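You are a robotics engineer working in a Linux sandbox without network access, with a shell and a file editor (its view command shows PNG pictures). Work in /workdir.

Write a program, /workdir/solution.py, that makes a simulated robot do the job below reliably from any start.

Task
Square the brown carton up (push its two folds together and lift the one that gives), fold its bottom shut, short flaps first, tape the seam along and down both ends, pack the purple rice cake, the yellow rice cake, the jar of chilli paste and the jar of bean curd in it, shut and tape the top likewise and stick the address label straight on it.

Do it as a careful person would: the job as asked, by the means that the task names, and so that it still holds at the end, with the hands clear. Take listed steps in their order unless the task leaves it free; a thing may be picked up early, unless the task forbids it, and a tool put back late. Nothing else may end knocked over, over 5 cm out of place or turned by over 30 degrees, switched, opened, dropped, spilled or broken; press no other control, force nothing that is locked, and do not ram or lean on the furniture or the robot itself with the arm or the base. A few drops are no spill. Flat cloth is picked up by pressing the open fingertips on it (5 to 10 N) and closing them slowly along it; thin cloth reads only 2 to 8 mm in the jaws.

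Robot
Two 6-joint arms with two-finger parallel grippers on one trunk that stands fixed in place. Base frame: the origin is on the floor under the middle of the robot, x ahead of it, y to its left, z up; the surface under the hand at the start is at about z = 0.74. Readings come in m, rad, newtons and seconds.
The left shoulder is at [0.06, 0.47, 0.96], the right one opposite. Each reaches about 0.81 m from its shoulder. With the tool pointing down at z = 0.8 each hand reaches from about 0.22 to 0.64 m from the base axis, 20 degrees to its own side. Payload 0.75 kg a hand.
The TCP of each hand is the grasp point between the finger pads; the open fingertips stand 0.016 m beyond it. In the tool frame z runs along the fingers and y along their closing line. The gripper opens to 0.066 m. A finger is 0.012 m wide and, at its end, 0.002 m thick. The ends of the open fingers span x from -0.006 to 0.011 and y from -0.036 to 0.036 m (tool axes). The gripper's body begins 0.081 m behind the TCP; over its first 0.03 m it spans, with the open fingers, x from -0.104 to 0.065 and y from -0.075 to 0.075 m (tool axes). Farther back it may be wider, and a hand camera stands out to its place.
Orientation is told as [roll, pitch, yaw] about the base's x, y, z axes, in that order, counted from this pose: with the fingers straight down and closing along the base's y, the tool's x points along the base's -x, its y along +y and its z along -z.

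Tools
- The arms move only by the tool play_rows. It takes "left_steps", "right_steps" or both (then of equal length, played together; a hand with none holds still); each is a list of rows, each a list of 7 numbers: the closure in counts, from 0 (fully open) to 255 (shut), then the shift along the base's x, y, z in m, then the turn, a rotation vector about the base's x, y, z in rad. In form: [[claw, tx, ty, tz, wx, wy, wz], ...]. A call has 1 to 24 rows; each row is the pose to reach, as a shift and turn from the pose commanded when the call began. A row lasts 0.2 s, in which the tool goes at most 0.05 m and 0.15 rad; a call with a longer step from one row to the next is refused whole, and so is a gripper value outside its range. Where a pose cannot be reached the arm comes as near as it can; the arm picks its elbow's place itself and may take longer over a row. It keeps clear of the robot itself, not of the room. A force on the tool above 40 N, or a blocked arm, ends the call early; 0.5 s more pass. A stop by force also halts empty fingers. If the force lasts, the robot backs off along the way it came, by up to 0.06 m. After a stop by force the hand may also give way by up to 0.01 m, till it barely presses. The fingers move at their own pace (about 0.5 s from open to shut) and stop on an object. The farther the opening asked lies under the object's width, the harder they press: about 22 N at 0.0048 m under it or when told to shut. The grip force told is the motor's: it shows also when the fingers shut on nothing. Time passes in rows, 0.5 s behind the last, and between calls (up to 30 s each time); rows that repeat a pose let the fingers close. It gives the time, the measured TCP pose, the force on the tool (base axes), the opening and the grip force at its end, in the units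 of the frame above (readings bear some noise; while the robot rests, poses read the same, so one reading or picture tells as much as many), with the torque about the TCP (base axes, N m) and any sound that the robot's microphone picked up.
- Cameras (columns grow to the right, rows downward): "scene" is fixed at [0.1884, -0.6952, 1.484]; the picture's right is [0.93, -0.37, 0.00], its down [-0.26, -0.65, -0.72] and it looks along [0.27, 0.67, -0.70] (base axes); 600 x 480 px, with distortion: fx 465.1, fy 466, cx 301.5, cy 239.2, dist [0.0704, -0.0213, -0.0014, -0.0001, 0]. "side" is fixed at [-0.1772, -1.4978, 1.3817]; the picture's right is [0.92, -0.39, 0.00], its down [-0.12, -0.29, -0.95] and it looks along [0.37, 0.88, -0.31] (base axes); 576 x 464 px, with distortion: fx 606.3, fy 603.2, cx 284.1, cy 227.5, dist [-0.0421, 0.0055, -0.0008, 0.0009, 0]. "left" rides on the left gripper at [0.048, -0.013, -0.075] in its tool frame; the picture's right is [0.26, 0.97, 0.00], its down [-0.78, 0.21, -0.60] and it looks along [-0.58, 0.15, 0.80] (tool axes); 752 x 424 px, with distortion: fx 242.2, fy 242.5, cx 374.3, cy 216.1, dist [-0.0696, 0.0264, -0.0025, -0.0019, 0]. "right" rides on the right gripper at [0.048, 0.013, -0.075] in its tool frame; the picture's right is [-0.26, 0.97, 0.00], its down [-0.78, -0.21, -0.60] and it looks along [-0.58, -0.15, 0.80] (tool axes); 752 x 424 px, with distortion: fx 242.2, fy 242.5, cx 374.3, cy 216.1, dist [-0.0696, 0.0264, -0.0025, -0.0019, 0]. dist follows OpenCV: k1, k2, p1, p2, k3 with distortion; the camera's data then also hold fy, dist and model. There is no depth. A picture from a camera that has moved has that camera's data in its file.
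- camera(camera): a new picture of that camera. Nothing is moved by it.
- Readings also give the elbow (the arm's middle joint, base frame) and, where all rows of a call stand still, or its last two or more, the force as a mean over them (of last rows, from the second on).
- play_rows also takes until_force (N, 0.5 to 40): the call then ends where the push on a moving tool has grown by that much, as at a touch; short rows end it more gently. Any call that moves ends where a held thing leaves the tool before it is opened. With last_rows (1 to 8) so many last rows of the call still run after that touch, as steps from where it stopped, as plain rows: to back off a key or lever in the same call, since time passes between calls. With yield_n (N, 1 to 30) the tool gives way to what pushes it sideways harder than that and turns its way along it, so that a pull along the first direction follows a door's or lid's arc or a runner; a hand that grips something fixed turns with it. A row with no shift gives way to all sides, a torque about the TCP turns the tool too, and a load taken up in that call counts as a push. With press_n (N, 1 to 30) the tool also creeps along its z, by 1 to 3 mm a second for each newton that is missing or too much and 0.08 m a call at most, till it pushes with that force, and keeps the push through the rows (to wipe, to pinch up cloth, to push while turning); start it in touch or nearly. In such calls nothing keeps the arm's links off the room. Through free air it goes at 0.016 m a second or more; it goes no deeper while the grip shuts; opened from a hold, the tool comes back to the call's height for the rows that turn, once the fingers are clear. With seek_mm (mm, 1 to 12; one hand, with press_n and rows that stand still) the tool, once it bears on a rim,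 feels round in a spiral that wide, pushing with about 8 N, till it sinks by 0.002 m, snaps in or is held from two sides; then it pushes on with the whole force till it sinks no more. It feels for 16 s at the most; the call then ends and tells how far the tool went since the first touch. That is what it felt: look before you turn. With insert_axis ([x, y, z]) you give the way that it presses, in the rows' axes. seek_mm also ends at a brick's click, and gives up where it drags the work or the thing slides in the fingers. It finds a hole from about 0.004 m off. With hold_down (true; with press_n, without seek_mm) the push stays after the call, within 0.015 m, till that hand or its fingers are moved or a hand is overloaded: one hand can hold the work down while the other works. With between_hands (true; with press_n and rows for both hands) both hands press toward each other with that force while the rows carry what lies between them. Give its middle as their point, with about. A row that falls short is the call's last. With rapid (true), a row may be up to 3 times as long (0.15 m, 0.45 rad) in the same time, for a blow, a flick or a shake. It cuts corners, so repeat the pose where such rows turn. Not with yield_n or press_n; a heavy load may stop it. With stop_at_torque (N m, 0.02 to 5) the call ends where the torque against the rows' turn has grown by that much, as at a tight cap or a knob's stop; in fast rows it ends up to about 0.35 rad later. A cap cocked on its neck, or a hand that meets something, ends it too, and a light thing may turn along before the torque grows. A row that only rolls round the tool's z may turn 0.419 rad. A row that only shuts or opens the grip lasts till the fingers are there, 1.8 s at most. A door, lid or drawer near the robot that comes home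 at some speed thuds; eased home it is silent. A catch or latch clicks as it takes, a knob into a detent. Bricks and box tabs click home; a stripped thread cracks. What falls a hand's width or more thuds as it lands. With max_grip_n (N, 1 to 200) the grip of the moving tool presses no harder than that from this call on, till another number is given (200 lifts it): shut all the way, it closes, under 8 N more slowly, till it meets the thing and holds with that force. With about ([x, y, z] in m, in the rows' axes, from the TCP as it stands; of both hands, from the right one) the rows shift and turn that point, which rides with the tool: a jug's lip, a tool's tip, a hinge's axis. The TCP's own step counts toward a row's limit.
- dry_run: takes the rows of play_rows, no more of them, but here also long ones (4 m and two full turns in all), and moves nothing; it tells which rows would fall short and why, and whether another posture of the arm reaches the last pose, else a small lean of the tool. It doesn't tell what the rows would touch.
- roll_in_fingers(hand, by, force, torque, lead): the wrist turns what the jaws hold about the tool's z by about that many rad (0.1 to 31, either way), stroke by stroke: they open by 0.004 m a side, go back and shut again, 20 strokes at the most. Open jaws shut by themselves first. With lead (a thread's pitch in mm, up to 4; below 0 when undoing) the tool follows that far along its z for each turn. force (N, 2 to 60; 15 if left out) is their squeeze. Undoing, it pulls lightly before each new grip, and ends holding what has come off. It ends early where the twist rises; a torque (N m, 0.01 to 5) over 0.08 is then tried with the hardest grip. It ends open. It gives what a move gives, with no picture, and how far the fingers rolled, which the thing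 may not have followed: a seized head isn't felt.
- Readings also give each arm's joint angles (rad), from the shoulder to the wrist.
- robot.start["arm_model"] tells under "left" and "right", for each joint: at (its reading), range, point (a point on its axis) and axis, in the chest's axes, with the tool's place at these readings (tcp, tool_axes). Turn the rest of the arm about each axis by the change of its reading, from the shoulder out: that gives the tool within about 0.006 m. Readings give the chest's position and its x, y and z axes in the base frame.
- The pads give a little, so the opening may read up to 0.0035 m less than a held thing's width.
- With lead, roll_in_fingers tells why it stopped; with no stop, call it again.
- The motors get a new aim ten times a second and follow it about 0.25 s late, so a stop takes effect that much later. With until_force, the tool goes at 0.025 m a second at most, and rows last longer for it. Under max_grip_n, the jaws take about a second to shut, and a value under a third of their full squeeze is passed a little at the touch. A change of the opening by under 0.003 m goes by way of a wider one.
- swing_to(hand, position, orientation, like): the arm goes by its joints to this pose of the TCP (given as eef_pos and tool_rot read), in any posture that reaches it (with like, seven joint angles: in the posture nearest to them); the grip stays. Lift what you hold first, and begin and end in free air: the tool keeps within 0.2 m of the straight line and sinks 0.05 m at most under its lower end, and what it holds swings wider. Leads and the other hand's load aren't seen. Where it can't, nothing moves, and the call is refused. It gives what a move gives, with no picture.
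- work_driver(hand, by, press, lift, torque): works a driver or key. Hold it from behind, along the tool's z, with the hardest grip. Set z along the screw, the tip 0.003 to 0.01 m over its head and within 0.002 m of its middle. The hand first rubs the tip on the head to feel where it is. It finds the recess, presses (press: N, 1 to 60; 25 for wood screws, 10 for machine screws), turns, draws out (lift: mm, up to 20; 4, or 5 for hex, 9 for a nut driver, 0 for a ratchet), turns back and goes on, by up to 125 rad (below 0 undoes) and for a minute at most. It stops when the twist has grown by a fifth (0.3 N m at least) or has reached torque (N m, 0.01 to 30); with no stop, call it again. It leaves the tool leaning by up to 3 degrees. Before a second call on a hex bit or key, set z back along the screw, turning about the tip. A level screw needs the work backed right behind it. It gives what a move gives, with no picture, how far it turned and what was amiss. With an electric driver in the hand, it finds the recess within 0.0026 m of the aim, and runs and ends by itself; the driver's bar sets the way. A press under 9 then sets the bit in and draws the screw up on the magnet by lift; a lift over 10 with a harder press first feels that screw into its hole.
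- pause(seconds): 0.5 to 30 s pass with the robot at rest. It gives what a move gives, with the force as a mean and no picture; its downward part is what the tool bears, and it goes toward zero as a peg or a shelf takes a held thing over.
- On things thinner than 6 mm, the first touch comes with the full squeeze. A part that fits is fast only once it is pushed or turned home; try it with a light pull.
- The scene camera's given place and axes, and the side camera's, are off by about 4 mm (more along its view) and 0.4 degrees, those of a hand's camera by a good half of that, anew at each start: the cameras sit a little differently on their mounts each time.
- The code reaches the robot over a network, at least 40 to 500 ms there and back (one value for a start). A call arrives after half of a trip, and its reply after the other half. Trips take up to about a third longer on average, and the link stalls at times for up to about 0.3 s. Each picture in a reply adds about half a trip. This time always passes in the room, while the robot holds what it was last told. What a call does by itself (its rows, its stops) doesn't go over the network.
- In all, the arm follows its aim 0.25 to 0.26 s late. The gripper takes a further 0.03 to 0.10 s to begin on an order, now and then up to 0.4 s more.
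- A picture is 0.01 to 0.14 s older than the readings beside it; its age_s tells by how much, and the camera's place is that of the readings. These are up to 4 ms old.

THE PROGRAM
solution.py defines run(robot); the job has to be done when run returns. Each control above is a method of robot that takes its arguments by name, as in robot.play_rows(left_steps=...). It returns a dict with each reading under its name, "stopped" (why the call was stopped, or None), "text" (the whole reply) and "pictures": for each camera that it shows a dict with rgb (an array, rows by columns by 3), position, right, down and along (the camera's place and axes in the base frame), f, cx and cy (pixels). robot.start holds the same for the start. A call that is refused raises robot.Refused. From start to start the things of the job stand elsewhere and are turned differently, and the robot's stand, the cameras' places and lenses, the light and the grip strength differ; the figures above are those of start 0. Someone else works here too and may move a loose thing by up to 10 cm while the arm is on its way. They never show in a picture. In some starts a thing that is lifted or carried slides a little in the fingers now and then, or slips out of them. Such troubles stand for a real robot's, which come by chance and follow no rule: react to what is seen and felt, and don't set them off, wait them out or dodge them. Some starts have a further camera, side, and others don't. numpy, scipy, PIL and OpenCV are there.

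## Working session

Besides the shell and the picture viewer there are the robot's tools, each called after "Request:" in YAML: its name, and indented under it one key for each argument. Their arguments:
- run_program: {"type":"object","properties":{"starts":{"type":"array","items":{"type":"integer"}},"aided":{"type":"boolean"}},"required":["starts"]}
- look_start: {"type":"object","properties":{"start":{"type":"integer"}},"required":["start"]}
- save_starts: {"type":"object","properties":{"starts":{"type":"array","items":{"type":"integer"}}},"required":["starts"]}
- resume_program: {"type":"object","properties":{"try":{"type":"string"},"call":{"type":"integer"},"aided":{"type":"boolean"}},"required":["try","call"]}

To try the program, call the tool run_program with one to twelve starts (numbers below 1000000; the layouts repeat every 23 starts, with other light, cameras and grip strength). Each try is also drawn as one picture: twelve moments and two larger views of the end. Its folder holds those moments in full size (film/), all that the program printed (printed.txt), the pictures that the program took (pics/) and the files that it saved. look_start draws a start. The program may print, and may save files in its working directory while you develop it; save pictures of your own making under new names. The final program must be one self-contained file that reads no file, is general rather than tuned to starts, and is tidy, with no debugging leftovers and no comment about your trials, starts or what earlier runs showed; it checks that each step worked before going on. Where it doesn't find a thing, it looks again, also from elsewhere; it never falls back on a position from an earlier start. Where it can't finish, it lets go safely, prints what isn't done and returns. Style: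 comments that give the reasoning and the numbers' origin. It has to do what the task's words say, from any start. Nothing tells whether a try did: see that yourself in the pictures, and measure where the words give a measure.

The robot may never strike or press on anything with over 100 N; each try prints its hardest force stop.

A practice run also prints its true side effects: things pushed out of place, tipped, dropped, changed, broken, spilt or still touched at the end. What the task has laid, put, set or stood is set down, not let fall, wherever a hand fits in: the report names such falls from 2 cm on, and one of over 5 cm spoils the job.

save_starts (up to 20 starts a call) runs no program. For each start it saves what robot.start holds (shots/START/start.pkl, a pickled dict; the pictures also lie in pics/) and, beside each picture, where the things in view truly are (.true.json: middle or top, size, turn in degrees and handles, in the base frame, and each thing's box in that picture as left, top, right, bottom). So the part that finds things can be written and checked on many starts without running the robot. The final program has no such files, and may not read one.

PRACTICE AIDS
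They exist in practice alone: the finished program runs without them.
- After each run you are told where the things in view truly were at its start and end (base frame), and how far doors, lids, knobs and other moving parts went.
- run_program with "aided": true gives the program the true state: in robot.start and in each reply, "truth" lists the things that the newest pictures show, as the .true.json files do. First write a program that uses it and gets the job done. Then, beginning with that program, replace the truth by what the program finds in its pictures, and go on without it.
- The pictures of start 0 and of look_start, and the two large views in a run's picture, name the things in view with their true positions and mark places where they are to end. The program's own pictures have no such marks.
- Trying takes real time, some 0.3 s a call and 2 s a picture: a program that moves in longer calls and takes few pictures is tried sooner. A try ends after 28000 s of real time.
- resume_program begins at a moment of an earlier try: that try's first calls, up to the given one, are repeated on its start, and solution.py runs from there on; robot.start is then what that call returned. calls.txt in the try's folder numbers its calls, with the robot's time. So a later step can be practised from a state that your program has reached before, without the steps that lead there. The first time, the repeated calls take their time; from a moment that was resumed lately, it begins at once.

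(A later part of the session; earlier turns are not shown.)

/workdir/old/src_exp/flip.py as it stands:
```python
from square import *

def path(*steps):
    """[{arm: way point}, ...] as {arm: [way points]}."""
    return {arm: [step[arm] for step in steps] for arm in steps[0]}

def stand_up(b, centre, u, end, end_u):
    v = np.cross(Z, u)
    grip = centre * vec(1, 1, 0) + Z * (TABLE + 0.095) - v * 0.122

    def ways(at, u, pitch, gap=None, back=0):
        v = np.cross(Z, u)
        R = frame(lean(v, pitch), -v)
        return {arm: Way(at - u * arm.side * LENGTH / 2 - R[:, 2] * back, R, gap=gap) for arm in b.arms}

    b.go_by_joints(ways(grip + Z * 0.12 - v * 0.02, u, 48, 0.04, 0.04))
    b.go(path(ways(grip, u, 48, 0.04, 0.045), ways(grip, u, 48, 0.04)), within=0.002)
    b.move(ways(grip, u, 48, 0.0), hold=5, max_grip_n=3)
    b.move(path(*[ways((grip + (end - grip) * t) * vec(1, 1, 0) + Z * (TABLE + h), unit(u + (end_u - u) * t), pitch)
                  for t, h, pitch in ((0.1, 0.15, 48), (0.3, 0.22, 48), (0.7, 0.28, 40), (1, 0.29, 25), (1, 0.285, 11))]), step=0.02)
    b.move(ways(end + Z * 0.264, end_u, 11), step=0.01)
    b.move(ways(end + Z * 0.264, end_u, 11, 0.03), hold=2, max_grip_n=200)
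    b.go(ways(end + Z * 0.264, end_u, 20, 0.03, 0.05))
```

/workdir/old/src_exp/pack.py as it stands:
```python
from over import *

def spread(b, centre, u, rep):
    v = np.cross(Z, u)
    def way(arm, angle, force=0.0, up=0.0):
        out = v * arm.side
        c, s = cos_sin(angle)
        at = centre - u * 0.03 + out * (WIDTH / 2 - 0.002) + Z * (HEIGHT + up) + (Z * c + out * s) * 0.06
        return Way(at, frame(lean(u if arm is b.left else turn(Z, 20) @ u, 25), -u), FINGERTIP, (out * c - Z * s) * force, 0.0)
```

```bash
cd /workdir; cat src/square.py src/fold.py
```

```text
from goods import *

# ---------------------------------------------------------------- squaring the carton up

# The two corners of a fingertip, on the side of the tool's -x and +x.
TOE, HEEL = vec(-0.006, 0, 0.016), vec(0.006, 0, 0.016)


def see_flat(w):
    if not w.find(w.flat, w.stand_back(w.flat.place.centre * vec(0, 1, 1) + X * max(w.flat.place.centre[0], 0.36)), 0.2):
        raise Failed("the flat carton is not to be seen")


def slide_flat(w):
    """Slide the flat carton to its place under both hands' fingertips, which grip better than the table."""
    goal, gun = w.plan.flat, gun_shape(w.gun.place)
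    for _ in range(4):
        start = w.flat.place
        if start.near(goal, 0.012, 4):
            return
        v = np.clip(0.43 - (start.centre[0] + goal.centre[0]) / 2, -0.09, 0.09)

        def fingers(place, height=0.0, force=0.0):
            return {arm: Way(place.at(-0.165 * arm.side, v, 0.011 + height), frame(lean(unit(place.v + place.u * arm.side), 20), -place.v),
                             FINGERTIP, -Z * force, 0.03) for arm in w.arms}

        # Sideways first or last, whichever keeps farther from the gun.
        corner = max((start.toward(goal, 0.5), Place(start.centre[0], *goal.values[1:]), Place(*start.values[:1], goal.centre[1], start.yaw)),
                     key=lambda place: min(separation(flat_shape(place.toward(end, t)), gun) for end in (start, goal) for t in (0, 0.5, 0.9)))
        w.travel(fingers(start, 0.06))
        w.go(fingers(start, 0.01))
        w.move(fingers(start, 0, 7), step=0.005)
        w.move([fingers(place, 0, 7) for place in (corner, goal)], step=0.012, swing=0.03)
        w.go({arm: Way(arm.point(FINGERTIP) + Z * 0.05, arm.goal.R, FINGERTIP) for arm in w.arms})
        w.note(w.flat, goal)
        see_flat(w)
    raise Failed("the flat carton would not slide to its place")


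def part_the_layers(w, rise):
    """Squeeze the two folds and lift the right one, which gives. Returns where the fingertips met the folds.

    The layers part only if a fingertip's corner bears on the crease itself, `rise` above the table."""
    left, right = w.arms
    for _ in range(3):
        flat = w.flat.place
        u = flat.u
        axes = {left: frame(lean(u, 6), -u), right: frame(lean(-u, 15), u)}

        def beside(height):
            return {arm: Way(flat.at(-arm.side * (FLAT[0] / 2 + 0.012), 0, height), axes[arm], TOE, gap=0.03) for arm in w.arms}

        w.travel(beside(0.1))
        if w.find(w.flat, w.look(*w.arms), 0.2) and w.flat.place.near(flat, 0.015, 4):
            break
        slide_flat(w)
    flat = w.flat.place
    w.go(beside(0.01), within=0.003)
    w.bear({arm: way.moved(push=-Z * 9) for arm, way in beside(0).items()}, 0.025)
    near, far = left.point(TOE) + u * 0.013, right.point(TOE) - u * 0.013 + Z * rise
    w.move({left: Way(near, axes[left], TOE, -Z * 4), right: Way(far, axes[right], TOE)}, step=0.005)
    w.go({right: right.goal}, within=0.0012)

    def squeeze(force, lift):
        return {left: Way(near, axes[left], TOE, u * force - Z * 4),
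                right: Way(far + Z * lift - u * lift ** 2 / 0.45, axes[right], TOE, -u * force)}

    # The hands follow their push until the folds stop them.
    for _ in range(5):
        w.move(squeeze(7, 0), step=0.004, hold=1)
        closed = (left.point(TOE) - near) @ u, (right.point(TOE) - far) @ u
        near, far = near + u * closed[0], far + u * closed[1]
        span = np.linalg.norm(right.point(TOE) - left.point(TOE))
        if closed[0] - closed[1] < 0.004 and span < FLAT[0] + 0.01 or span < FLAT[0] - 0.03:
            break
    for force, lift in ((9, 0.02), (14, 0.035), (19, 0.045), (14, 0.06)):
        w.move(squeeze(force, lift), step=0.01)
    # With the fold 0.06 m up, a carton that has opened is 0.008 m shorter than one that only tilts.
    if not 0.005 < span - np.linalg.norm(right.point(TOE) - left.point(TOE)) < 0.02:
        w.move([squeeze(7, 0.02), squeeze(0, 0)], step=0.01)
        raise Failed("the carton's layers did not part")
    return near, far


def on_the_fold(crease, u, angle, hold, drive=1.5):
    """The right fingertips on the upper fold, holding toward the crease below and driving round it."""
    c, s = cos_sin(angle)
    radial, along = u * c + Z * s, Z * c - u * s
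    return Way(crease + radial * WIDTH, frame(lean(-u, 15), u), TOE, along * drive - radial * hold, 0.03)


def overbend(w, crease, u):
    """Push the walls on to where their creases stop, at 135 degrees: held there, they spring back to square."""
    right = w.right
    w.move({right: [on_the_fold(crease, u, *stage) for stage in ((100, 7), (110, 5), (120, 4), (128, 3), (132, 2.5))]}, step=0.01)
    w.bear({right: right.goal.moved(push=right.goal.push * vec(1, 1, 0) / 2 - Z * 7)}, 0.03)
    w.robot.pause(seconds=8)
    crease = right.point(TOE) - (Z - u) * WIDTH * np.sqrt(0.5)
    w.move({right: [on_the_fold(crease, u, angle, 2, 0.5) for angle in (125, 115, 105, 95, 89)]}, step=0.01)
    w.go({right: right.goal.moved(Z * 0.03 + u * 0.01, push=Z * 0)})
    return Place(*(crease - u * LENGTH / 2)[:2], heading(u))


def raise_the_walls(w, far):
    """Swing the right fold up about the crease below it, while the left fingers keep the carton from leaving.

    They lean back as the left wall rises, and push the carton along so that the hand has room for that."""
    left, right = w.arms
    u = w.flat.place.u
    heel, crease = left.point(HEEL) + Z * 0.001, far - u * WIDTH - Z * 0.006
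    slide = max((w.plan.squared.at(-LENGTH / 2) - heel) @ u, 0.01)
    for angle, part in ((28, 0), (34, 0.3), (40, 0.6), (48, 0.9), (56, 1), (66, 1), (76, 1), (88, 1)):
        tilt = np.interp(angle, [38, 80], [6, 50])
        stop = Way(heel + u * (slide * part + 0.012 * (1 - cos_sin(tilt)[0])), frame(lean(u, tilt), -u), HEEL, u * 4)
        if not w.move({left: stop, right: on_the_fold(crease + u * slide * part, u, angle, 4)}, step=0.01):
            raise Failed("the carton jammed as it was raised")
    crease = crease + u * (slide - left.behind() @ u)
    w.move({right: on_the_fold(crease, u, 92, 7)})
    clear = left.goal.moved(push=Z * 0)
    w.go({left: [clear.moved(Z * 0.015 - u * 0.01), clear.moved(Z * 0.08 - u * 0.05),
                 Way(clear.at + Z * 0.17 - u * 0.19, frame(lean(u, 40), -u), HEEL)]})
    return overbend(w, crease, u)


def see_tube(w, views=None):
    """Measure the place and the walls' angle of the carton on its side."""
    place, angle = w.tube
    w.room.put("carton", tube_shape(place, angle))
    fit = w.fit_carton(views or w.stand_back(place.at(z=0.1)), lambda x, y, yaw, angle: tube_shape(Place(x, y, yaw), angle),
                       (*place.values, angle), (0.02, 0.02, 5, 10))
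    w.tube = Place(*fit.values[:3]), fit.values[3]
    return w.tube


def square_up(w):
    for rise in (0.0035, 0.002, 0.005, 0.003):
        slide_flat(w)
        try:
            _, far = part_the_layers(w, rise)
            break
        except Failed:
            w.withdraw()
            see_flat(w)
    else:
        raise Failed("the flat carton would not open")
    w.tube = raise_the_walls(w, far), 90
    w.note(w.flat, None)
    for _ in range(3):
        place, angle = see_tube(w)
        if angle > 78:
            return
        crease = place.at(LENGTH / 2, 0, 0.002)
        touching = on_the_fold(crease, place.u, angle, 0, 0)
        w.travel({w.right: touching.moved(place.u * 0.02 + Z * 0.02, gap=0.03)})
        w.move({w.right: [on_the_fold(crease, place.u, between, 5) for between in np.linspace(angle, 92, 5)]}, step=0.01)
        w.tube = overbend(w, crease, place.u), 90
    raise Failed("the carton does not stay square")


def stand_on_its_top(w):
    """Lift the carton by both short bottom flaps; it swings down and is set on its top flaps."""
    end = w.plan.standing

    def pinch(place, v, height, turned=0.0, gap=None, back=0.0):
        """The left wrist can follow less than half of the carton's turn."""
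        return {arm: Way(place.at(-arm.side * LENGTH / 2, v, height) - R[:, 2] * back, R, gap=gap)
                for arm, part in zip(w.arms, (0.44, 1)) for R in [turn(place.u, -turned * part) @ frame(lean(place.v, 48), -place.v)]}

    for _ in range(3):
        place, angle = w.tube
        start = place.moved(u=0.1 / np.tan(np.radians(angle)))
        # The fingers come in high, where the hands' cameras pass over the arms' plate.
        w.travel(pinch(start, -0.14, 0.2, 0, 0.05, 0.04))
        w.go([pinch(start, -0.119, 0.122, back=0.045), pinch(start, -0.119, 0.122), pinch(start, -0.119, 0.095)], within=0.002)
        # The right hand turns the carton; the left grip is so light that its flap turns between the pads.
        w.move(pinch(start, -0.119, 0.095, gap=0.0), hold=5, max_grip_n=2)
        w.grip(w.right, 0.0, max_grip_n=15)
        # The turn keeps just behind what the rise allows, so the far end skims the table.
        w.move([pinch(start.toward(end, t), -0.119 * (1 - t), height, turned) for t, height, turned in
                ((0.1, 0.15, 10), (0.3, 0.22, 28), (0.6, 0.27, 52), (0.85, 0.29, 70), (1, 0.29, 84))], step=0.02)
        w.grip(w.right, 0.0, max_grip_n=2)
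        w.move(pinch(end, 0, 0.266, 84), step=0.01)
        w.move(pinch(end, 0, 0.266, 84, 0.03), hold=2, max_grip_n=200)
        w.go(pinch(end, 0, 0.266, 70, back=0.05))
        w.carton = Carton(end, UPSIDE_DOWN)
        w.expect()
        views = w.stand_back(w.carton.at())
        try:
            w.see_carton(views)
            return
        except Failed:
            see_tube(w, views)
    raise Failed("the carton could not be stood on its top")
from square import *

# ---------------------------------------------------------------- folding flaps
# A crease springs back: held for some seconds at an angle, a flap comes to rest at 0.8 of it less 24 degrees.
# The long flaps pass only over short ones that lie level, so those are bent far into the carton.


def on_flap(carton, inward, angle, radius, R, point, force=0.0, gap=None, aside=0.0):
    """A tool point on the outside of the short flap that folds along `inward`."""
    c, s = cos_sin(angle)
    outside = Z * s - inward * c
    hinge = carton.at(0, aside, -0.005) - inward * LENGTH / 2
    return Way(hinge + (inward * s + Z * c) * radius + outside * 0.003, R, point, -outside * force, gap)


def on_short_flap(carton, inward, angle, force=0.0, flipped=False):
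    """Fingertips that follow a short flap down into the carton, bearing first with one corner, then the other."""
    side = 1 if flipped else -1
    corners = (0.008, -0.006) if flipped else (-0.006, 0.008)
    return on_flap(carton, inward, angle, 0.06, frame(lean(inward, np.interp(angle, [60, 150], [32, 3])), inward * side),
                   vec(np.interp(angle, [60, 120], corners), 0, 0.016), force, 0.01)


# The fingertips' way with a long flap: (inward from the wall, above the rim, push inward, push down).
LONG_FLAP_WAY = ((0, 0.066, 2, 0), (0.018, 0.064, 4, 1), (0.033, 0.058, 4, 1.5), (0.047, 0.048, 3, 2.5),
                 (0.058, 0.033, 2, 3.5), (0.064, 0.017, 1, 4), (0.066, 0, 0, 6))


def on_long_flap(carton, arm, inside, height, across=0.0, down=0.0):
    """Open fingers, well apart along the flap so that the carton does not turn.

    Each hand has that side up, and leans so far, as keeps its wrist's joints away from their ends."""
    inward = -carton.place.v * arm.side
    leans, corner = ((44, 35), HEEL) if arm.side > 0 else ((34, 28), TOE)
    return Way(carton.at(-0.035, 0, height + 0.002) + inward * (inside - WIDTH / 2 - 0.002),
               frame(lean(inward, np.interp(inside, [0.02, 0.06], leans)), Z * arm.side), corner, inward * across - Z * down, 0.06)


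def fold_long_flaps(w, *arms):
    """These hands fold the long flaps on their sides and keep them down."""
    carton = w.carton
    outside = {arm: min(0.062 * cos_sin(carton.long[int(arm is w.left)])[1], 0) - 0.022 for arm in arms}
    w.travel({arm: on_long_flap(carton, arm, outside[arm] - 0.01, 0.085) for arm in arms})
    w.go({arm: on_long_flap(carton, arm, outside[arm], 0.062) for arm in arms}, within=0.003)
    for stages in (LONG_FLAP_WAY[:2], LONG_FLAP_WAY[2:3], LONG_FLAP_WAY[3:4], LONG_FLAP_WAY[4:]):
        went = w.move({arm: [on_long_flap(carton, arm, *stage) for stage in stages] for arm in arms}, step=0.011)
        if not went or max(np.linalg.norm(arm.behind()) for arm in arms) > 0.024:
            raise Failed("a long flap jams on a short one")


def leave_long_flaps(w):
    w.robot.pause(seconds=7)
    w.go({arm: [on_long_flap(w.carton, arm, *stage[:2]) for stage in LONG_FLAP_WAY[-2:1:-1]]
          + [on_long_flap(w.carton, arm, -0.03, 0.08)] for arm in w.arms})
    w.expect(short=(90, 90), long=(50, 50))


def drag_by_flap(w, goal, distance=0.015, degrees=5):
    """Bring the open carton this near to its place, by the long flap on its right."""
    carton, right = w.carton, w.right
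    for _ in range(3):
        start = carton.place
        if start.near(goal, distance, degrees):
            return

        def pinch(place, up=0.0, gap=None):
            along = -lean(-place.v, carton.long[0])
            return Way(place.at(0.03, -WIDTH / 2, carton.rim) + along * (FLAP - 0.022 + up), frame(-along, place.u), gap=gap)

        w.travel({right: pinch(start, 0.06, 0.04)})
        w.go({right: pinch(start)}, within=0.002)
        w.grip(right, 0.0)
        w.move({right: [pinch(start.toward(goal, t)) for t in np.linspace(0, 1, 9)]}, step=0.02)
        w.grip(right, 0.04)
        w.go({right: pinch(goal, 0.06)})
        w.expect(place=goal)
        w.see_carton()
    if not carton.place.near(goal, distance + 0.01, degrees + 3):
        raise Failed("the carton could not be brought to its place")


def fold_bottom(w):
    carton = w.carton

    def short_flaps(angle, force=0.0):
        return {arm: on_short_flap(carton, carton.place.u * arm.side, angle, force, flipped=True) for arm in w.arms}

    drag_by_flap(w, w.plan.standing, 0.025, 10)
    w.travel({arm: way.moved(Z * 0.06 - carton.place.u * arm.side * 0.02, gap=0.01) for arm, way in short_flaps(-25).items()})
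    w.go(short_flaps(-20), within=0.003)
    w.move([short_flaps(angle, 3) for angle in (*range(-10, 151, 10), 157)], step=0.02)
    w.robot.pause(seconds=7)
    w.move([short_flaps(angle) for angle in range(150, 59, -10)], step=0.02)
    w.go({arm: arm.goal.moved(Z * 0.08) for arm in w.arms})
    w.expect(short=(90, 90))
    w.see_carton()
    drag_by_flap(w, w.plan.taping)
    fold_long_flaps(w, *w.arms)
    leave_long_flaps(w)


def fold_top(w):
    """The goods leave room to overbend only the near short flap; the right hand holds the far one down.

    It stands astride the right long flap, so its outer finger also keeps the carton from sliding."""
    carton, (left, right) = w.carton, w.arms
    w.see_carton()
    u = carton.place.u
    astride = turn(u, 20) @ frame(lean(-u, 40), -Z)

    def short_flaps(angle, force=0.0):
        """On its way down the outer finger keeps 0.015 m from the wall."""
        finger = vec(np.interp(angle, [30, 70], [-0.006, 0.008]), -FULL_OPENING / 2, 0.016)
        return {left: on_short_flap(carton, u, angle, force),
                right: on_flap(carton, -u, angle, np.interp(angle, [40, 90], [0.062, 0.055]), astride, finger, force,
                               FULL_OPENING, np.interp(angle, [40, 90], [-0.062, -0.041]))}

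    w.travel({arm: way.moved(Z * 0.04, gap=way.gap) for arm, way in short_flaps(-20).items()})
    w.go(short_flaps(-20), within=0.003)
    w.move([short_flaps(angle, 2 if angle < 50 else 3) for angle in range(0, 101, 10)], step=0.02)
    w.move({right: right.goal.moved(carton.place.v * 0.011)}, step=0.005)
    # The cakes stop the near flap at about 146 degrees.
    w.move({left: [on_short_flap(carton, u, angle, 3) for angle in range(105, 156, 10)]}, step=0.02)
    w.robot.pause(seconds=10)
    w.move({left: [on_short_flap(carton, u, angle) for angle in range(135, 59, -15)]}, step=0.02)
    w.expect(short=(90, 90))
    fold_long_flaps(w, left)
    leaving = right.goal.moved(push=Z * 0)
    w.go({right: [leaving.moved(carton.place.axes @ offset) for offset in (vec(0.02, -0.02, 0.02), vec(0.07, -0.04, 0.06))]})
    w.expect(long=(carton.long[0], 90))
    fold_long_flaps(w, right)
    leave_long_flaps(w)


def turn_over(w):
    """Clamp the carton between the open left fingers, which roll it over, and the right fingertips as a pivot."""
    carton, (left, right) = w.carton, w.arms
    start, end = carton.place, w.plan.packing
    # The clamp sits at the carton's centre of weight, this far from its bottom.
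    depth = 0.085

    def clamp(t, force=9.0, out=0.0, up=0.0):
        c, s = cos_sin(180 * t)
        place = start.toward(end, t)
        # Half-way, with the left hand level, the carton is swung to where that wrist is not stretched.
        v = place.moved(yaw=(-10 - place.yaw) * s).v
        at = place.at(z=np.interp(t, [0, 1], [UPSIDE_DOWN - depth, depth]) + up)
        half = WIDTH / 2 + 0.002 + out
        return {left: Way(at + v * (half + 0.007 * abs(cos_sin(42 * c)[1])), turn(v, -20 - 180 * t) @ frame(lean(-v, 90 - 42 * c), Z),
                          (0.002, 0, 0.016), -v * force, FULL_OPENING),
                right: Way(at - v * half, frame(lean(turn(Z, 20) @ v, 60), Z), (0.008, 0, 0.016), v * force, 0.0)}

    w.travel(clamp(0, 0, 0.04, 0.1))
    w.go(clamp(0, 0, 0.015), within=0.002)
    w.move(clamp(0), step=0.005)
    w.move([clamp(t, up=0.03 + 0.065 * abs(cos_sin(180 * t)[1]) ** 0.5) for t in (0, 0.05, *np.arange(1, 11) / 10)], step=0.015)
    w.move(clamp(1, up=-0.002), step=0.008)
    w.go([clamp(1, 0, 0.02), clamp(1, 0, 0.04, 0.04)])
    w.expect(place=end, rim=UPRIGHT, short=(0, 0), long=(0, 0))
    w.see_carton()
    drag_by_flap(w, end)
```

```bash
cd /workdir; cat src/room.py src/goods.py src/pack.py src/label.py
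```

```text
from sight import *

# Sizes in m, from the things' outlines in the pictures.
TABLE = 0.74
LENGTH, WIDTH, HEIGHT, FLAP, BOARD = 0.24, 0.17, 0.111, 0.086, 0.0035
FLAT = vec(LENGTH + WIDTH + 0.003, HEIGHT + 2 * FLAP, 0.01)
UPSIDE_DOWN, UPRIGHT = HEIGHT + FLAP, HEIGHT + BOARD      # the height of the rim above the table
JAR_RADIUS, JAR_HEIGHT = 0.026, 0.058
CAKE = vec(0.123, 0.05, 0.036)
LABEL, FEEDER = vec(0.114, 0.076, 0.001), vec(0.12, 0.112, 0.075)
# The gun's frame: x from the handle to the roller, y toward the blade, z up as it lies; the origin is
# in the middle of its outline, GUN_HEIGHT over the table.
GUN_HEIGHT = 0.029
HANDLE, ROLL, ROLLER, ROLLER_RADIUS = vec(-0.087, -0.0175, 0), vec(0.036, 0.0075, 0), vec(0.1415, -0.0505, 0), 0.012


class Place:
    """A spot on the table with axes: u along the thing, v across it to the left."""

    def __init__(self, x, y, yaw):
        self.values, self.yaw = vec(x, y, yaw), yaw
        self.centre, self.axes = vec(x, y, TABLE), turn(Z, yaw)
        self.u, self.v = self.axes.T[:2]

    def at(self, u=0.0, v=0.0, z=0.0):
        return self.centre + self.axes @ vec(u, v, z)

    def local(self, points):
        return (points - self.centre) @ self.axes

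    def moved(self, u=0.0, v=0.0, yaw=0.0):
        return Place(*self.at(u, v)[:2], self.yaw + yaw)

    def toward(self, other, t):
        return Place(*self.values + (other.values - self.values) * t)

    def near(self, other, distance, degrees):
        return np.linalg.norm(self.centre - other.centre) < distance and abs(wrap(self.yaw - other.yaw, 180)) < degrees

    def box(self, size, u=0.0, v=0.0, z=0.0):
        """A box that stands at the height z."""
        return box(self.at(u, v, z + size[2] / 2), self.axes, size)


def flat_shape(place):
    return [place.box(FLAT, z=0.004)]


def tube_shape(place, angle):
    """The carton on its side, its walls raised to the angle; the place is the middle of the lower wall."""
    c, s = cos_sin(angle)
    return [vec(*[place.at(u + top * c, v, top * s + z) for u in (-LENGTH / 2 - 0.002, LENGTH / 2 + 0.002)
                  for v in (-FLAT[1] / 2, FLAT[1] / 2) for top, z in ((0, 0), (WIDTH, BOARD))])]


def carton_shape(place, rim, short=(), long=()):
    """The carton with the angles of its upper flaps (0 up, 90 shut), first the one at -u or -v."""
    parts = [place.box((LENGTH + BOARD, WIDTH + BOARD, rim))]
    for inward, half, size, hinge, angles in ((place.u, LENGTH / 2, WIDTH - 0.006, rim - 0.004, short),
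                                              (place.v, WIDTH / 2, LENGTH - 0.002, rim, long)):
        for inward, angle in zip((inward, -inward), angles):
            along = -lean(-inward, angle)
            parts.append(box(place.at(z=hinge) - inward * half + along * FLAP / 2, frame(along, inward), (BOARD, size, FLAP)))
    return parts


def jar_shape(place):
    return [drum(place.centre, place.axes, ((0, 0.022), (0.005, JAR_RADIUS), (0.04, JAR_RADIUS), (JAR_HEIGHT, 0.025)))]


def cake_shape(place):
    """A pillow: rounded across, and thinner toward its ends."""
    c, s = cos_sin(np.arange(0, 360, 30))
    c, s = np.sign(c) * np.abs(c) ** 0.7, np.sign(s) * np.abs(s) ** 0.7
    rings = [np.column_stack([0 * c + end * u, c * across, s * up]) for end in (-1, 1)
             for u, across, up in ((0.55, 1, 1), (0.85, 0.85, 0.7), (1, 0.45, 0.2))]
    return [place.at(z=CAKE[2] / 2) + np.vstack(rings) * CAKE / 2 @ place.axes.T]


def gun_parts():
    """Handle, roll, the tape from the roll round the roller, its tail, and the plate, in the gun's frame."""
    roll, roller = (drum(centre, np.eye(3), ((-0.024, radius), (0.024, radius)))
                    for centre, radius in ((ROLL, 0.055), (ROLLER, ROLLER_RADIUS)))
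    web, tail = (np.vstack([roller, vec([x, y, -0.024], [x, y, 0.024])]) for x, y in ((0.08, 0.04), (0.131, -0.028)))
    plate = vec(*[(x, y, z) for x, y in ((-0.03, -0.03), (-0.03, 0.012), (0.15, -0.06), (0.135, -0.025))
                  for z in (-GUN_HEIGHT, -0.026)])
    return [box(HANDLE, np.eye(3), (0.133, 0.02, 0.031)), roll, web, tail, plate]


GUN = gun_parts()


def gun_shape(place):
    return [place.at(z=GUN_HEIGHT) + points @ place.axes.T for points in GUN]


def label_shape(place):
    return [place.box(LABEL, z=FEEDER[2] - LABEL[2] / 2)]


def feeder_shape(place):
    """The feeder with its label, whose middle is the place and whose free end points along -u."""
    return [place.box(FEEDER, u=0.026), *label_shape(place)]


def leaflet_shape(place):
    """The stand behind the middle of its foot: 0.41 m wide, 0.3 m long and leaning back by 30 degrees."""
    return [vec(*[place.at(u, v, z) for u, z in ((0, 0), (0.15, 0.26), (0.17, 0)) for v in (-0.205, 0.205)])]


def separation(first, second):
    """How far apart two lists of convex parts are, at the least."""
    def beyond(part, points):
        faces = ConvexHull(part).equations
        return (points @ faces[:, :3].T + faces[:, 3]).min(axis=0).max()
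    return min(max(beyond(a, b), beyond(b, a)) for a in first for b in second)


# Balls (x, y, z, radius) in the tool frame that cover the hand: its rail, its two cameras and its body.
HAND_BALLS = vec([0, -0.06, -0.1, 0.019], [0, 0.06, -0.1, 0.019], [0, -0.028, -0.105, 0.028], [0, 0.028, -0.105, 0.028],
                 [-0.087, 0, -0.116, 0.027], [-0.05, 0, -0.12, 0.02], [0.051, 0, -0.08, 0.02],
                 [0, 0, -0.14, 0.036], [0, 0, -0.2, 0.036])
# The same for a finger; its y counts from the pad.
FINGER_BALLS = vec([0.002, 0.002, 0.011, 0.006], [0, 0.005, -0.012, 0.009], [0, 0.008, -0.038, 0.015], [0, 0.01, -0.065, 0.02])
SLAB = box(vec(0, 0, 0.8575), np.eye(3), (0.41, 1.3, 0.055))      # the plate that carries both arms


def arm_shape(arm):
    """Boxes round the fingers, the hand and the forearm."""
    p, R, places, _ = arm.fk(arm.q)
    elbow, wrist = places[2:4]
    return [box(p - R[:, 2] * 0.03, R, (0.03, 0.09, 0.09)), box(p + R @ vec(-0.02, 0, -0.145), R, (0.17, 0.15, 0.13)),
            box((elbow + wrist) / 2, frame(wrist - elbow, X + Z), (0.06, 0.06, FOREARM + 0.06))]


class Room:
    """What the arms have to keep clear of: convex parts by name."""

    def __init__(self):
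        self.faces = {}
        self.put("slab", [SLAB])

    def plus(self, name, parts):
        """A copy of the room with one thing more, or in another place."""
        room = copy.copy(self)
        room.faces = dict(self.faces)
        room.put(name, parts)
        return room

    def put(self, name, parts):
        self.faces[name] = [ConvexHull(points).equations for points in parts]

    def drop(self, name):
        self.faces.pop(name, None)

    def distance(self, points, but=()):
        """How far each point is, at the least, from the nearest part."""
        return np.min([(points @ faces[:, :3].T + faces[:, 3]).max(axis=1)
                       for name, parts in self.faces.items() if name not in but for faces in parts], axis=0)

    def clearance(self, arm, q, gap=None, but=(), loaded=True):
        """The least distance between the room and the forearm, the hand or what it carries."""
        p, R, places, _ = arm.fk(q)
        finger = FINGER_BALLS + vec(0, (arm.gap if gap is None else gap) / 2, 0, 0)
        balls = np.vstack([HAND_BALLS, finger, finger * vec(1, -1, 1, 1), arm.carried[:None if loaded else 0]])
        points = np.vstack([p + balls[:, :3] @ R.T, np.linspace(places[3], places[2], 6)[1:]])
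        distance = np.minimum(self.distance(points, but), points[:, 2] - TABLE + 0.02)
        return (distance - np.append(balls[:, 3], [0.032] * 5)).min()

    def room_for(self, arm, ways, but=()):
        """The empty hand's least clearance at these way points; -1 if one is out of easy reach."""
        try:
            return min(self.clearance(arm, arm.posture(way, 0.12), way.gap, but, False) for way in ways)
        except Failed:
            return -1.0

    def route(self, arm, way, margin=0.03):
        """Postures from the arm's present one to the way point: up, across and down as far as needed."""
        start, end = arm.q_goal, arm.posture(arm.eased(way))

        def lifted(q, height):
            p, R, places, _ = arm.fk(q)
            wrist = places[3] + Z * height - arm.shoulder
            room = np.sqrt(max(0.585 ** 2 - wrist[2] ** 2, 0)) / np.hypot(*wrist[:2])
            return arm.nearest(p + Z * height - wrist * vec(1, 1, 0) * max(1 - room, 0), R, q) if height else q

        def least(a, b):
            count = int(np.abs(b - a).max() / 0.06) + 2
            return min(self.clearance(arm, q) for q in np.linspace(a, b, count))

        def shortfall(a, b, *ends):
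            """By how much the leg comes nearer to things than the margin, or than its fixed ends are."""
            return max(min([margin] + [self.clearance(arm, q) - 0.003 for q in ends]) - least(a, b), 0)

        heights = (0, 0.04, 0.08, 0.13, 0.19, 0.26)
        ups, downs = ([(h, top, shortfall(q, top, q)) for h in heights for top in [lifted(q, h)] if top is not None]
                      for q in (start, end))
        best = (np.inf, None)
        for (h0, q0, miss0), (h1, q1, miss1) in sorted(itertools.product(ups, downs), key=lambda pair: pair[0][0] + pair[1][0]):
            if miss0 + miss1 < best[0]:
                miss = miss0 + miss1 + shortfall(q0, q1, *[q for h, q in ((h0, q0), (h1, q1)) if not h])
                best = min(best, (miss + 0.002 * (h0 + h1) * (miss > 0), [start, q0, q1, end]), key=lambda entry: entry[0])
        self.miss = best[0]  # dev
        return best[1]
from eyes import *

# ---------------------------------------------------------------- where the work is done


class Plan:
    """The carton's places during the job.

    They lie where both arms reach with bent wrists, and as far to the right as the feeder demands.
    For taping the seam runs at a slant, so that the gun passes the arms' plate at its near end."""

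    def __init__(self, w):
        feeder, gun = feeder_shape(w.feeder.place), gun_shape(w.gun.place)
        neighbours = [(gun, 0.055), (feeder, 0.05)] + [(leaflet_shape(w.leaflet.place), 0.015)] * bool(w.leaflet.place)
        self.gun = None

        def first_clear(places, margin):
            gaps = [min(separation([place.box((LENGTH, WIDTH, UPSIDE_DOWN))], feeder), margin) for place in places]
            return places[int(np.argmax(gaps))]

        def flat_fits(place):
            """A finger has to get in beside each fold; moving the carton less is better."""
            gaps = [separation(flat_shape(place), parts) - margin for parts, margin in neighbours]
            return min(*gaps, 0) - 0.05 * np.linalg.norm(place.centre[:2] - (0.445, -0.13))

        shifts = np.arange(0, 0.071, 0.005)
        self.flat = max((Place(x, y, -90) for x in (0.435, 0.445) for y in np.arange(-0.22, -0.07, 0.005)), key=flat_fits)
        self.squared = first_clear([Place(0.43, -0.12 - shift, -90) for shift in shifts], 0.135)
        self.standing = first_clear([Place(0.39, -0.08 - shift, -90) for shift in shifts], 0.06)
        self.taping = first_clear([Place(0.382 - shift / 5, -0.07 - shift, -31 - 50 * shift) for shift in shifts], 0.05)
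        self.packing = first_clear([Place(0.4 - shift / 5, -0.025 - shift, -32 - 100 * shift) for shift in shifts], 0.035)

    def kept_free(self, flat):
        """The space that the carton and the left hand beside it need, the flat carton's way included."""
        return [np.vstack(flat_shape(flat) + flat_shape(self.flat)), self.flat.box((0.08, 0.09, 0.1), u=-FLAT[0] / 2),
                self.squared.box((0.24, 0.12, 0.1), u=-LENGTH / 2), self.standing.box((LENGTH + 0.04, WIDTH + 0.04, 0.1)),
                *(place.box((LENGTH + 0.04, WIDTH + 0.05, 0.1)) for place in (self.taping, self.packing))]


# ---------------------------------------------------------------- the goods

def is_jar(thing):
    return thing.shape is jar_shape


class Grasp:
    """The left hand's fingers astride one of the goods, leaning by `pitch` toward the heading `yaw`."""

    def __init__(self, thing, place, yaw, pitch):
        self.yaw, self.pitch = yaw, pitch
        toward = turn(Z, yaw) @ X
        # A cake is held beyond its middle, so that the hand stays clear of the carton's near end.
        at = place.at(z=0.04) if is_jar(thing) else place.at(z=0.021) + toward * 0.012
        self.way = Way(at, frame(lean(toward, pitch), -toward), gap=FULL_OPENING)

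    def back(self, distance):
        return self.way.moved(-self.way.R[:, 2] * distance, gap=FULL_OPENING)


def packing_pitch(thing):
    """The lean that lets the hand's body pass over the carton's flaps while the thing stands level in it."""
    return 30 if is_jar(thing) else 15


def best_grasp(w, room, thing, place, pitches):
    """The grasp with the most room round the hand, and that room."""
    outward = heading(place.centre - w.left.shoulder)
    best = (-np.inf, None, -1.0)
    for pitch in pitches:
        for yaw in outward + np.arange(-120, 121, 15) if is_jar(thing) else (place.yaw, place.yaw + 180):
            grasp = Grasp(thing, place, yaw, pitch)
            ways = [grasp.back(distance) for distance in (0, 0.03, 0.07)] + [grasp.way.moved(Z * 0.05)]
            clear = room.room_for(w.left, ways, [thing.name])
            score = min(clear, 0.015) - 1e-5 * abs(wrap(yaw - outward)) - 1e-4 * abs(pitch - pitches[0])
            best = max(best, (score, grasp, clear), key=lambda entry: entry[0])
    return best[1:]


def room_when_packed(w, thing, place):
    """The room round the hand that takes the thing from this place when the carton stands open."""
    room = w.room.plus("carton", carton_shape(w.plan.packing, UPRIGHT, (0, 0), (-30, -30)))
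    for gone in (w.flat, *w.goods[:w.goods.index(thing)]):
        room.drop(gone.name)
    return best_grasp(w, room, thing, place, (packing_pitch(thing),))[1]


def pick(w, thing, pitches):
    """Take one of the goods, after a last look from just in front of it. Returns the grasp."""
    left = w.left
    for _ in range(5):
        planned = thing.place
        grasp, clear = best_grasp(w, w.room, thing, planned, pitches)
        if clear < -0.004:
            raise Failed("the fingers have no room round the %s" % thing.name)
        w.travel({left: grasp.back(0.07)})
        if not w.find(thing, [w.view("left", left)], 0.05, left):
            w.find_again(thing, left)
            continue
        if not thing.place.near(planned, 0.025, 180 if is_jar(thing) else 15):
            continue
        turned = 0 if is_jar(thing) else wrap(thing.place.yaw - planned.yaw, 180)
        grasp = Grasp(thing, thing.place, grasp.yaw + turned, grasp.pitch)
        w.go({left: grasp.back(0.05)}, within=0.002)
        if w.move({left: grasp.way}, step=0.015) and left.behind() @ grasp.way.R[:, 2] < 0.01:
            w.grip(left, 0.0)
            if 0.042 < left.width < 0.058:
                points = (thing.shape(thing.place)[0][::3] - grasp.way.p) @ grasp.way.R
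                left.carry(thing, 2.2, points.mean(axis=0), points)
                w.room.drop(thing.name)
                w.go({left: grasp.way.moved(Z * 0.05)}, step=0.02)
                return grasp
            w.grip(left, FULL_OPENING)
        w.go({left: grasp.back(0.07)})
    raise Failed("the %s could not be gripped" % thing.name)


def free_spot(w, thing, pitch):
    """A place on the table, out of the way, from which the thing can be packed later; and the grasp there."""
    busy = w.plan.kept_free(w.flat.place or w.plan.flat)
    others = [part for other in (*w.goods, w.feeder) if other is not thing and other.place for part in other.shape(other.place)]
    crowd = Room().plus("others", others).plus("work", busy)
    spots = []
    for x, y, yaw in itertools.product(np.arange(0.3, 0.65, 0.02), np.arange(0.14, 0.62, 0.02), (0,) if is_jar(thing) else range(-90, 90, 30)):
        place = Place(x, y, yaw)
        points = thing.shape(place)[0]
        if w.on_table(points) > 0.03:
            spots.append((min(crowd.distance(points).min(), 0.045) - 0.03 * np.hypot(x - 0.42, y - 0.3), place))
    for _, place in sorted(spots, key=lambda spot: -spot[0])[:300]:
        grasp, clear = best_grasp(w, w.room, thing, place, (pitch,))
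        if clear > 0.012 and room_when_packed(w, thing, place) > 0.018:
            return place, grasp
    raise Failed("there is no room to set the %s down" % thing.name)


def set_aside(w, thing, pitch):
    """Set what the left hand holds down on a free spot."""
    left = w.left
    place, grasp = free_spot(w, thing, pitch)
    w.travel({left: grasp.way.moved(Z * 0.05)}, pace=0.7)
    w.move({left: grasp.way.moved(-Z * 0.001)}, step=0.012)
    left.empty()
    w.grip(left, FULL_OPENING)
    w.note(thing, place)
    w.go({left: grasp.back(0.07)})


def move_aside(w, thing):
    first = packing_pitch(thing)
    set_aside(w, thing, pick(w, thing, (first, 15, 0, -15, -30, 45)).pitch)


def clear_the_place(w):
    """Goods that would be in the carton's way, or out of reach beside it, go further left; the freest first."""
    w.plan = w.plan or Plan(w)
    busy = w.plan.kept_free(w.flat.place)
    for _ in range(2 * len(w.goods)):
        in_the_way = [thing for thing in w.goods if separation(thing.shape(thing.place), busy) < 0.008
                      or room_when_packed(w, thing, thing.place) < 0.008]
        if not in_the_way:
            return
        move_aside(w, max(in_the_way, key=lambda thing: best_grasp(w, w.room, thing, thing.place, (15, -15))[1]))
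    raise Failed("the goods could not be cleared away")
from fold import *

# ---------------------------------------------------------------- packing


def spread_long_flaps(w):
    """Bend the long flaps outward, so that the hand's rail passes between them."""
    carton = w.carton

    def inside(angle, force=0.0, up=0.0):
        c, s = cos_sin(angle)
        return {arm: Way(carton.at(-0.05, arm.side * (WIDTH / 2 - 0.002), up - BOARD) + (Z * c + out * s) * 0.068,
                         frame(lean(unit(carton.place.u * 0.5 - out), 9), turn(Z, twist) @ -out), (-0.004, 0, 0.016), (out * c - Z * s) * force, 0.0)
                for arm, twist in zip(w.arms, (0, -30)) for out in [carton.place.v * arm.side]}

    start = -10 - max(*carton.long, 0)
    w.travel(inside(start, 0, 0.045))
    w.go(inside(start), within=0.003)
    w.move([inside(angle, 2) for angle in (0, 20, 40, 60)], step=0.01, hold=10)
    w.go([inside(30, 0, 0.02), inside(30, 0, 0.05)])
    w.expect(long=(-25, -25))
    w.see_carton()


def put_in(w, thing, side):
    """Cakes lie side by side at the near end, jars stand at the far end; `side` is -1 or 1."""
    left, place = w.left, w.carton.place
    u, pitch = place.u, packing_pitch(thing)
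    # The hand turns or rolls a little, which keeps its rail in the middle of the opening.
    if is_jar(thing):
        R, at, slant = turn(Z, side * 20) @ frame(lean(u, pitch), -u), place.at(0.068, side * 0.031, 0.049), 0.025
    else:
        R, at, slant = turn(u, side * 13) @ frame(lean(u, pitch), -u), place.at(-0.03, side * 0.029, 0.033), 0
    over = Way(place.at(-0.02, 0, 0.245), frame(lean(u, 26), -u))
    entry, low = Way(at - u * slant + Z * 0.12, R), Way(at - u * slant * 0.4 + Z * 0.04, R)
    w.travel({left: over}, pace=0.7)
    w.go({left: entry}, within=0.003)
    w.move({left: [low, Way(at, R)]}, step=0.01)
    if left.behind()[2] < -0.02:
        w.go({left: [entry, over]}, step=0.02)
        raise Failed("the %s does not go down into the carton" % thing.name)
    left.empty()
    w.grip(left, 0.062)
    thing.place = Place(*at[:2], place.yaw)
    w.move({left: [low, entry, over]}, step=0.02)


def pack(w):
    carton = w.carton

    def packed(thing):
        return np.all(np.abs(carton.place.local(thing.place.centre)[:2]) < (LENGTH / 2, WIDTH / 2))

    if max(carton.long) > -15:
        spread_long_flaps(w)
    w.rest(w.right)
    for thing, side in zip(w.goods, (-1, 1, -1, 1)):
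        if not packed(thing):
            pitch = packing_pitch(thing)
            if best_grasp(w, w.room, thing, thing.place, (pitch,))[1] < 0.004:
                move_aside(w, thing)
            pick(w, thing, (pitch,))
            put_in(w, thing, side)
        w.room.drop(thing.name)
    views = w.stand_back(carton.at())
    w.see_carton(views)
    for thing in w.goods:
        if not thing.search(views, w.alike(thing), 0.06) and w.find(thing, views) and not packed(thing):
            raise Failed("the %s lies outside the carton" % thing.name)
from tape import *

# ---------------------------------------------------------------- the label


def pinching(along, pitch=30):
    """The left fingers one above the other, pointing along the label and so many degrees down."""
    return frame(lean(along, 90 - pitch), -np.cross(Z, along))


def take_label(w):
    """Pinch the end that overhangs the feeder and peel the label up."""
    left, feeder = w.left, w.feeder
    for _ in range(4):
        planned = feeder.place
        w.travel({left: w.gaze(left, planned.at(z=FEEDER[2]), planned.u, 15, 0.13)})
        if not w.find(feeder, [w.view("left", left)], 0.05, left):
            w.find_again(feeder, left)
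        elif feeder.place.near(planned, 0.035, 20):
            break
    u = feeder.place.u
    pinch = Way(feeder.place.at(0.004 - LABEL[0] / 2, 0, FEEDER[2] + 0.009), pinching(u), gap=0.03)
    w.travel({left: pinch.moved(Z * 0.06 - u * 0.03, gap=0.03)})
    w.go({left: pinch.moved(-u * 0.026)}, within=0.002)
    w.go({left: pinch}, within=0.002)
    w.grip(left, 0.0)
    w.move({left: [pinch.moved(Z * up - u * back) for up, back in ((0.02, 0.005), (0.05, 0.02), (0.16, 0.04))]}, step=0.009)


def see_label(w, shape, spread, views):
    """Fit the label against the shut carton; None if it does not show."""
    values = np.zeros(len(spread))
    views = w.align_on_carton(views, shape(*values))
    for _ in range(2):
        fit = Fit(shape, 0 * values, spread, outlines_of(views, shape(*values), (LIGHT,), (), True, (BROWN, ORANGE, GREEN), 0.02), aligned=True)
        values = fit.values
    return values if fit.support > 40 and fit.agreement > 0.6 else None


def stick_label(w):
    """Lay the hanging label along the middle of the left long flap, far end first, and press it on."""
    carton, (left, right) = w.carton, w.arms
    take_label(w)
    u, v, aside = carton.place.u, carton.place.v, 0.04
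    twist, shift = np.eye(3), 0.0

    def holding(x, z, gap=None):
        """Higher up the hand is flatter, which keeps its last joint within range."""
        return Way(carton.at(x, aside + shift, z + 0.001), twist @ pinching(carton.place.u, np.interp(z, [0.04, 0.09], [30, 21])), gap=gap)

    def hanging(du, dv, dz, yaw, roll, *droops):
        """The label bends at its thirds; beyond the fingers it droops from their 21 degrees to about 46."""
        axes = carton.place.axes @ turn(Z, yaw) @ turn(X, roll)
        spine = np.cumsum([np.zeros(3)] + [lean(X, 90 - pitch) * LABEL[0] / 3 for pitch in vec(21, 40, 46) + (0, *droops)], axis=0)
        return [carton.at(du - 0.027, aside + dv, dz + 0.0925) + np.vstack([spine + Y * side * LABEL[1] / 2 for side in (-1, 1)]) @ axes.T]

    def lying(du, dv, yaw):
        return [carton.place.moved(du, aside + dv, yaw).box(LABEL, z=carton.rim + BOARD / 2)]

    def pressing(x, z, force=0.0, y=0.0):
        return Way(carton.at(x, aside + y, z + 0.001), frame(lean(v, 15), -v), HEEL, -Z * force, 0.03)

    def press(x):
        w.go({right: [pressing(x, 0.03), pressing(x, 0.01)]})
        w.move({right: pressing(x, 0, 8)}, step=0.005, hold=2)

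    w.travel({left: holding(-0.023, 0.11)}, pace=0.6)
    w.go({left: holding(-0.023, 0.09)}, within=0.002)
    seen = False
    for toward in (0.8, 0.5, 0.8):
        w.travel({right: w.gaze(right, carton.at(0.01, 0.02, 0.03), v - u * toward, 20, 0.13)})
        error = see_label(w, hanging, (0.008, 0.01, 0.008, 6, 4, 8, 8), w.look(right))
        if error is not None:
            seen, shift, twist = True, shift - error[1], turn(u, -error[4]) @ turn(Z, -error[3]) @ twist
            w.go({left: holding(-0.023, 0.09)}, within=0.002)
            if abs(error[1]) < 0.003 and abs(error[3]) < 2:
                break
    if not seen:
        raise Failed("the label is not in the fingers")
    w.travel({right: pressing(0.04, 0.09, y=-0.04)})
    w.go({left: [holding(x, z) for x, z in ((-0.025, 0.069), (-0.033, 0.056), (-0.042, 0.04), (-0.048, 0.018))]}, step=0.006)
    press(0.035)
    w.grip(left, 0.015)
    w.move({left: holding(-0.085, 0.025)}, step=0.006)
    w.go({left: holding(-0.12, 0.09)})
    for x in (0, -0.03):
        w.go({right: right.goal.moved(Z * 0.02, push=Z * 0)})
        press(x)
    w.go({right: [pressing(-0.03, 0.03), pressing(-0.03, 0.09, y=-0.03)]})
    laid = see_label(w, lying, (0.02, 0.01, 8), w.stand_back(carton.at()))
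    w.rest(left, right)
    if laid is None:
        raise Failed("the label does not show on the carton")
```

```bash
cd /workdir; grep -H "align moved" runs/073_*/trace.txt runs/072_*/trace.txt | sed 's/runs.//; s/.trace.txt//' ; cat dev/tr.sh; grep -n "tape_shut\|draw_tape\|carton \[" runs/073_start2/trace.txt | sed -n '1,40p' | cut -c1-190 | tail -22
```

```text
073_start0: 256 align moved 0,0,5 left over -4,0,-2
073_start0: 404 align moved 0,5,7 left over -3,-2,-3
073_start0: 554 align moved 0,8,5 left over -3,-1,-1
073_start12: 293 align moved 0,-18,4 left over 0,0,-1
073_start12: 295 align moved 0,0,0 left over -1,3,-1
073_start12: 444 align moved 0,-12,3 left over -4,-2,0
073_start12: 449 align moved 0,0,0 left over -2,0,0
073_start12: 592 align moved 0,-13,1 left over -3,-2,-2
073_start12: 596 align moved 0,2,-1 left over -2,-4,-2
073_start16: 246 align moved 0,-12,5 left over 4,-1,-4
073_start16: 248 align moved 0,-1,1 left over 5,-1,-5
073_start16: 649 align moved 0,-4,5 left over 2,2,-5
073_start2: 445 align moved 0,-6,-4 left over -3,20,0
073_start2: 611 align moved 0,-11,-2 left over -6,15,1
073_start3: 289 align moved 0,-1,8 left over 0,3,-2
073_start3: 698 align moved 0,3,9 left over -4,0,-1
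073_start3: 856 align moved 0,0,12 left over -3,4,-3
073_start7: 328 align moved 0,-6,1 left over -2,-1,7
073_start7: 733 align moved 0,4,7 left over -9,0,0
073_start9: 387 align moved 0,-4,0 left over 8,-3,1
073_start9: 864 align moved 0,3,4 left over 1,7,-2
072_start1: 411 align moved -34,-9,3 left over 19,-1,-4
072_start1: 414 align moved -12,-1,0 left over 30,0,-4
072_start1: 416 align moved -7,0,0 left over 37,-4,-4
072_start11: 323 align moved 5,-11,9 left over 1,2,-2
072_start11: 325 align moved 1,2,-1 left over 1,1,-2
072_start11: 475 align moved 1,5,8 left over 1,-1,-1
072_start11: 617 align moved 2,-12,8 left over 0,4,-1
072_start11: 620 align moved 0,3,0 left over 0,3,-2
072_start16: 265 align moved -9,10,10 left over 15,-3,-7
072_start16: 268 align moved 7,-2,-2 left over 6,-1,-5
072_start16: 409 align moved 3,-11,1 left over 2,1,-2
072_start16: 554 align moved 4,-16,-1 left over -2,-2,-1
072_start16: 557 align moved 1,1,0 left over 0,-4,-1
072_start3: 422 align moved -3,-8,7 left over 3,0,-2
072_start3: 567 align moved 0,-9,7 left over -1,2,-3
072_start3: 711 align moved 2,-6,8 left over -4,5,-2
072_start4: 334 align moved -5,-5,6 left over 9,-2,-4
072_start4: 494 align moved -9,4,5 left over 11,0,-4
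072_start4: 976 align moved -11,5,4 left over 7,-11,-3
072_start4: 981 align moved 9,0,0 left over 0,-9,-3
072_start4:1140 align moved -3,0,7 left over 2,-3,-5
#!/bin/bash
# tr.sh RUN_START pattern
grep -E "$2" /workdir/runs/${1/_/_start}/trace.txt | cut -c1-${3:-200}
222: 440 #244 draw_tape:175 l p321.4,-29.9,946.3 e-1,0,6 F-4,3,22 w66
223: 442 #245 draw_tape:175 l p321.5,-28.3,947.3 e-1,1,1 F1,0,8 w66
224: 444 #246 draw_tape:177 r p528.5,-156.3,975.0 e0,3,3 F-5,-2,-7 w22
225: 444 #247 draw_tape:179 r p529.7,-157.6,975.0 e1,2,3 F-4,-2,-6 w22
226: 445 #248 draw_tape:179 r p528.6,-161.0,969.4 e0,-1,-3 F1,0,-3 w22
261: 512 #285 draw_tape:185 r p219.6,-154.0,1038.7 e2,0,2 F0,2,-1 w22 | l p426.6,-41.1,1020.1 e-2,0,0 F-5,4,-2 w66
268: 542 carton [ 0.376 -0.088] [-33.  90.  90.  90.  90.] 394/0.75 true u1 v-8 yaw-1 tilt90 bbf=54 bw=88 fbf=53 ftf=2 lbf=90 ltf=0 lw=92 rbf=95 rw=92
271: 545 (tape_shut:224) the tape leaves a part of the seam bare
280: 559 carton [ 0.375 -0.091] [-33.  90.  90.  68.  91.] 396/0.81 true u0 v-5 yaw-1 tilt90 bbf=54 bw=88 fbf=53 ftf=2 lbf=90 ltf=0 lw=92 rbf=95 rw=92
295: 600 #328 draw_tape:172 l p309.6,-46.6,1019.4 e1,1,-1 F0,0,2 w66
296: 600 #329 draw_tape:173 l p311.0,-45.2,999.6 e2,2,0 F1,-1,1 w66
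297: 601 #330 draw_tape:173 l p308.0,-47.5,998.1 e-1,0,-2 F0,1,0 w66
298: 603 #331 draw_tape:174 l p306.5,-47.0,967.4 e-2,1,-3 F1,0,6 w66
299: 605 #332 draw_tape:175 l p305.1,-49.7,946.6 e-3,-2,7 F-3,3,20 w66
300: 606 #333 draw_tape:175 l p304.4,-48.7,946.9 e-4,-1,0 F0,0,8 w66
301: 608 #334 draw_tape:177 r p515.1,-177.4,975.8 e3,4,4 F-5,-2,-8 w22
302: 609 #335 draw_tape:179 r p516.8,-179.7,976.3 e4,2,4 F-5,-2,-8 w22
303: 610 #336 draw_tape:179 r p513.3,-183.2,969.2 e1,-2,-3 F3,2,-2 w22
304: 611 #337 draw_tape:179 r p510.9,-181.8,969.8 e-1,-1,-2 F0,-1,-7 w22
337: 674 #371 draw_tape:185 r p208.9,-161.1,1038.9 e3,-1,2 F0,3,-1 w23 | l p417.7,-55.1,1016.9 e0,1,-3 F-3,3,-1 w66
344: 703 carton [ 0.37  -0.106] [-21.  90.  90.  90.  90.] 423/0.90 true u0 v-5 yaw0 tilt90 bbf=90 btf=2 bw=92 fbf=90 ftf=3 lbf=90 ltf=0 lw=88 rbf=95 rw=88
347: 707 (tape_shut:224) the tape leaves a part of the seam bare
```

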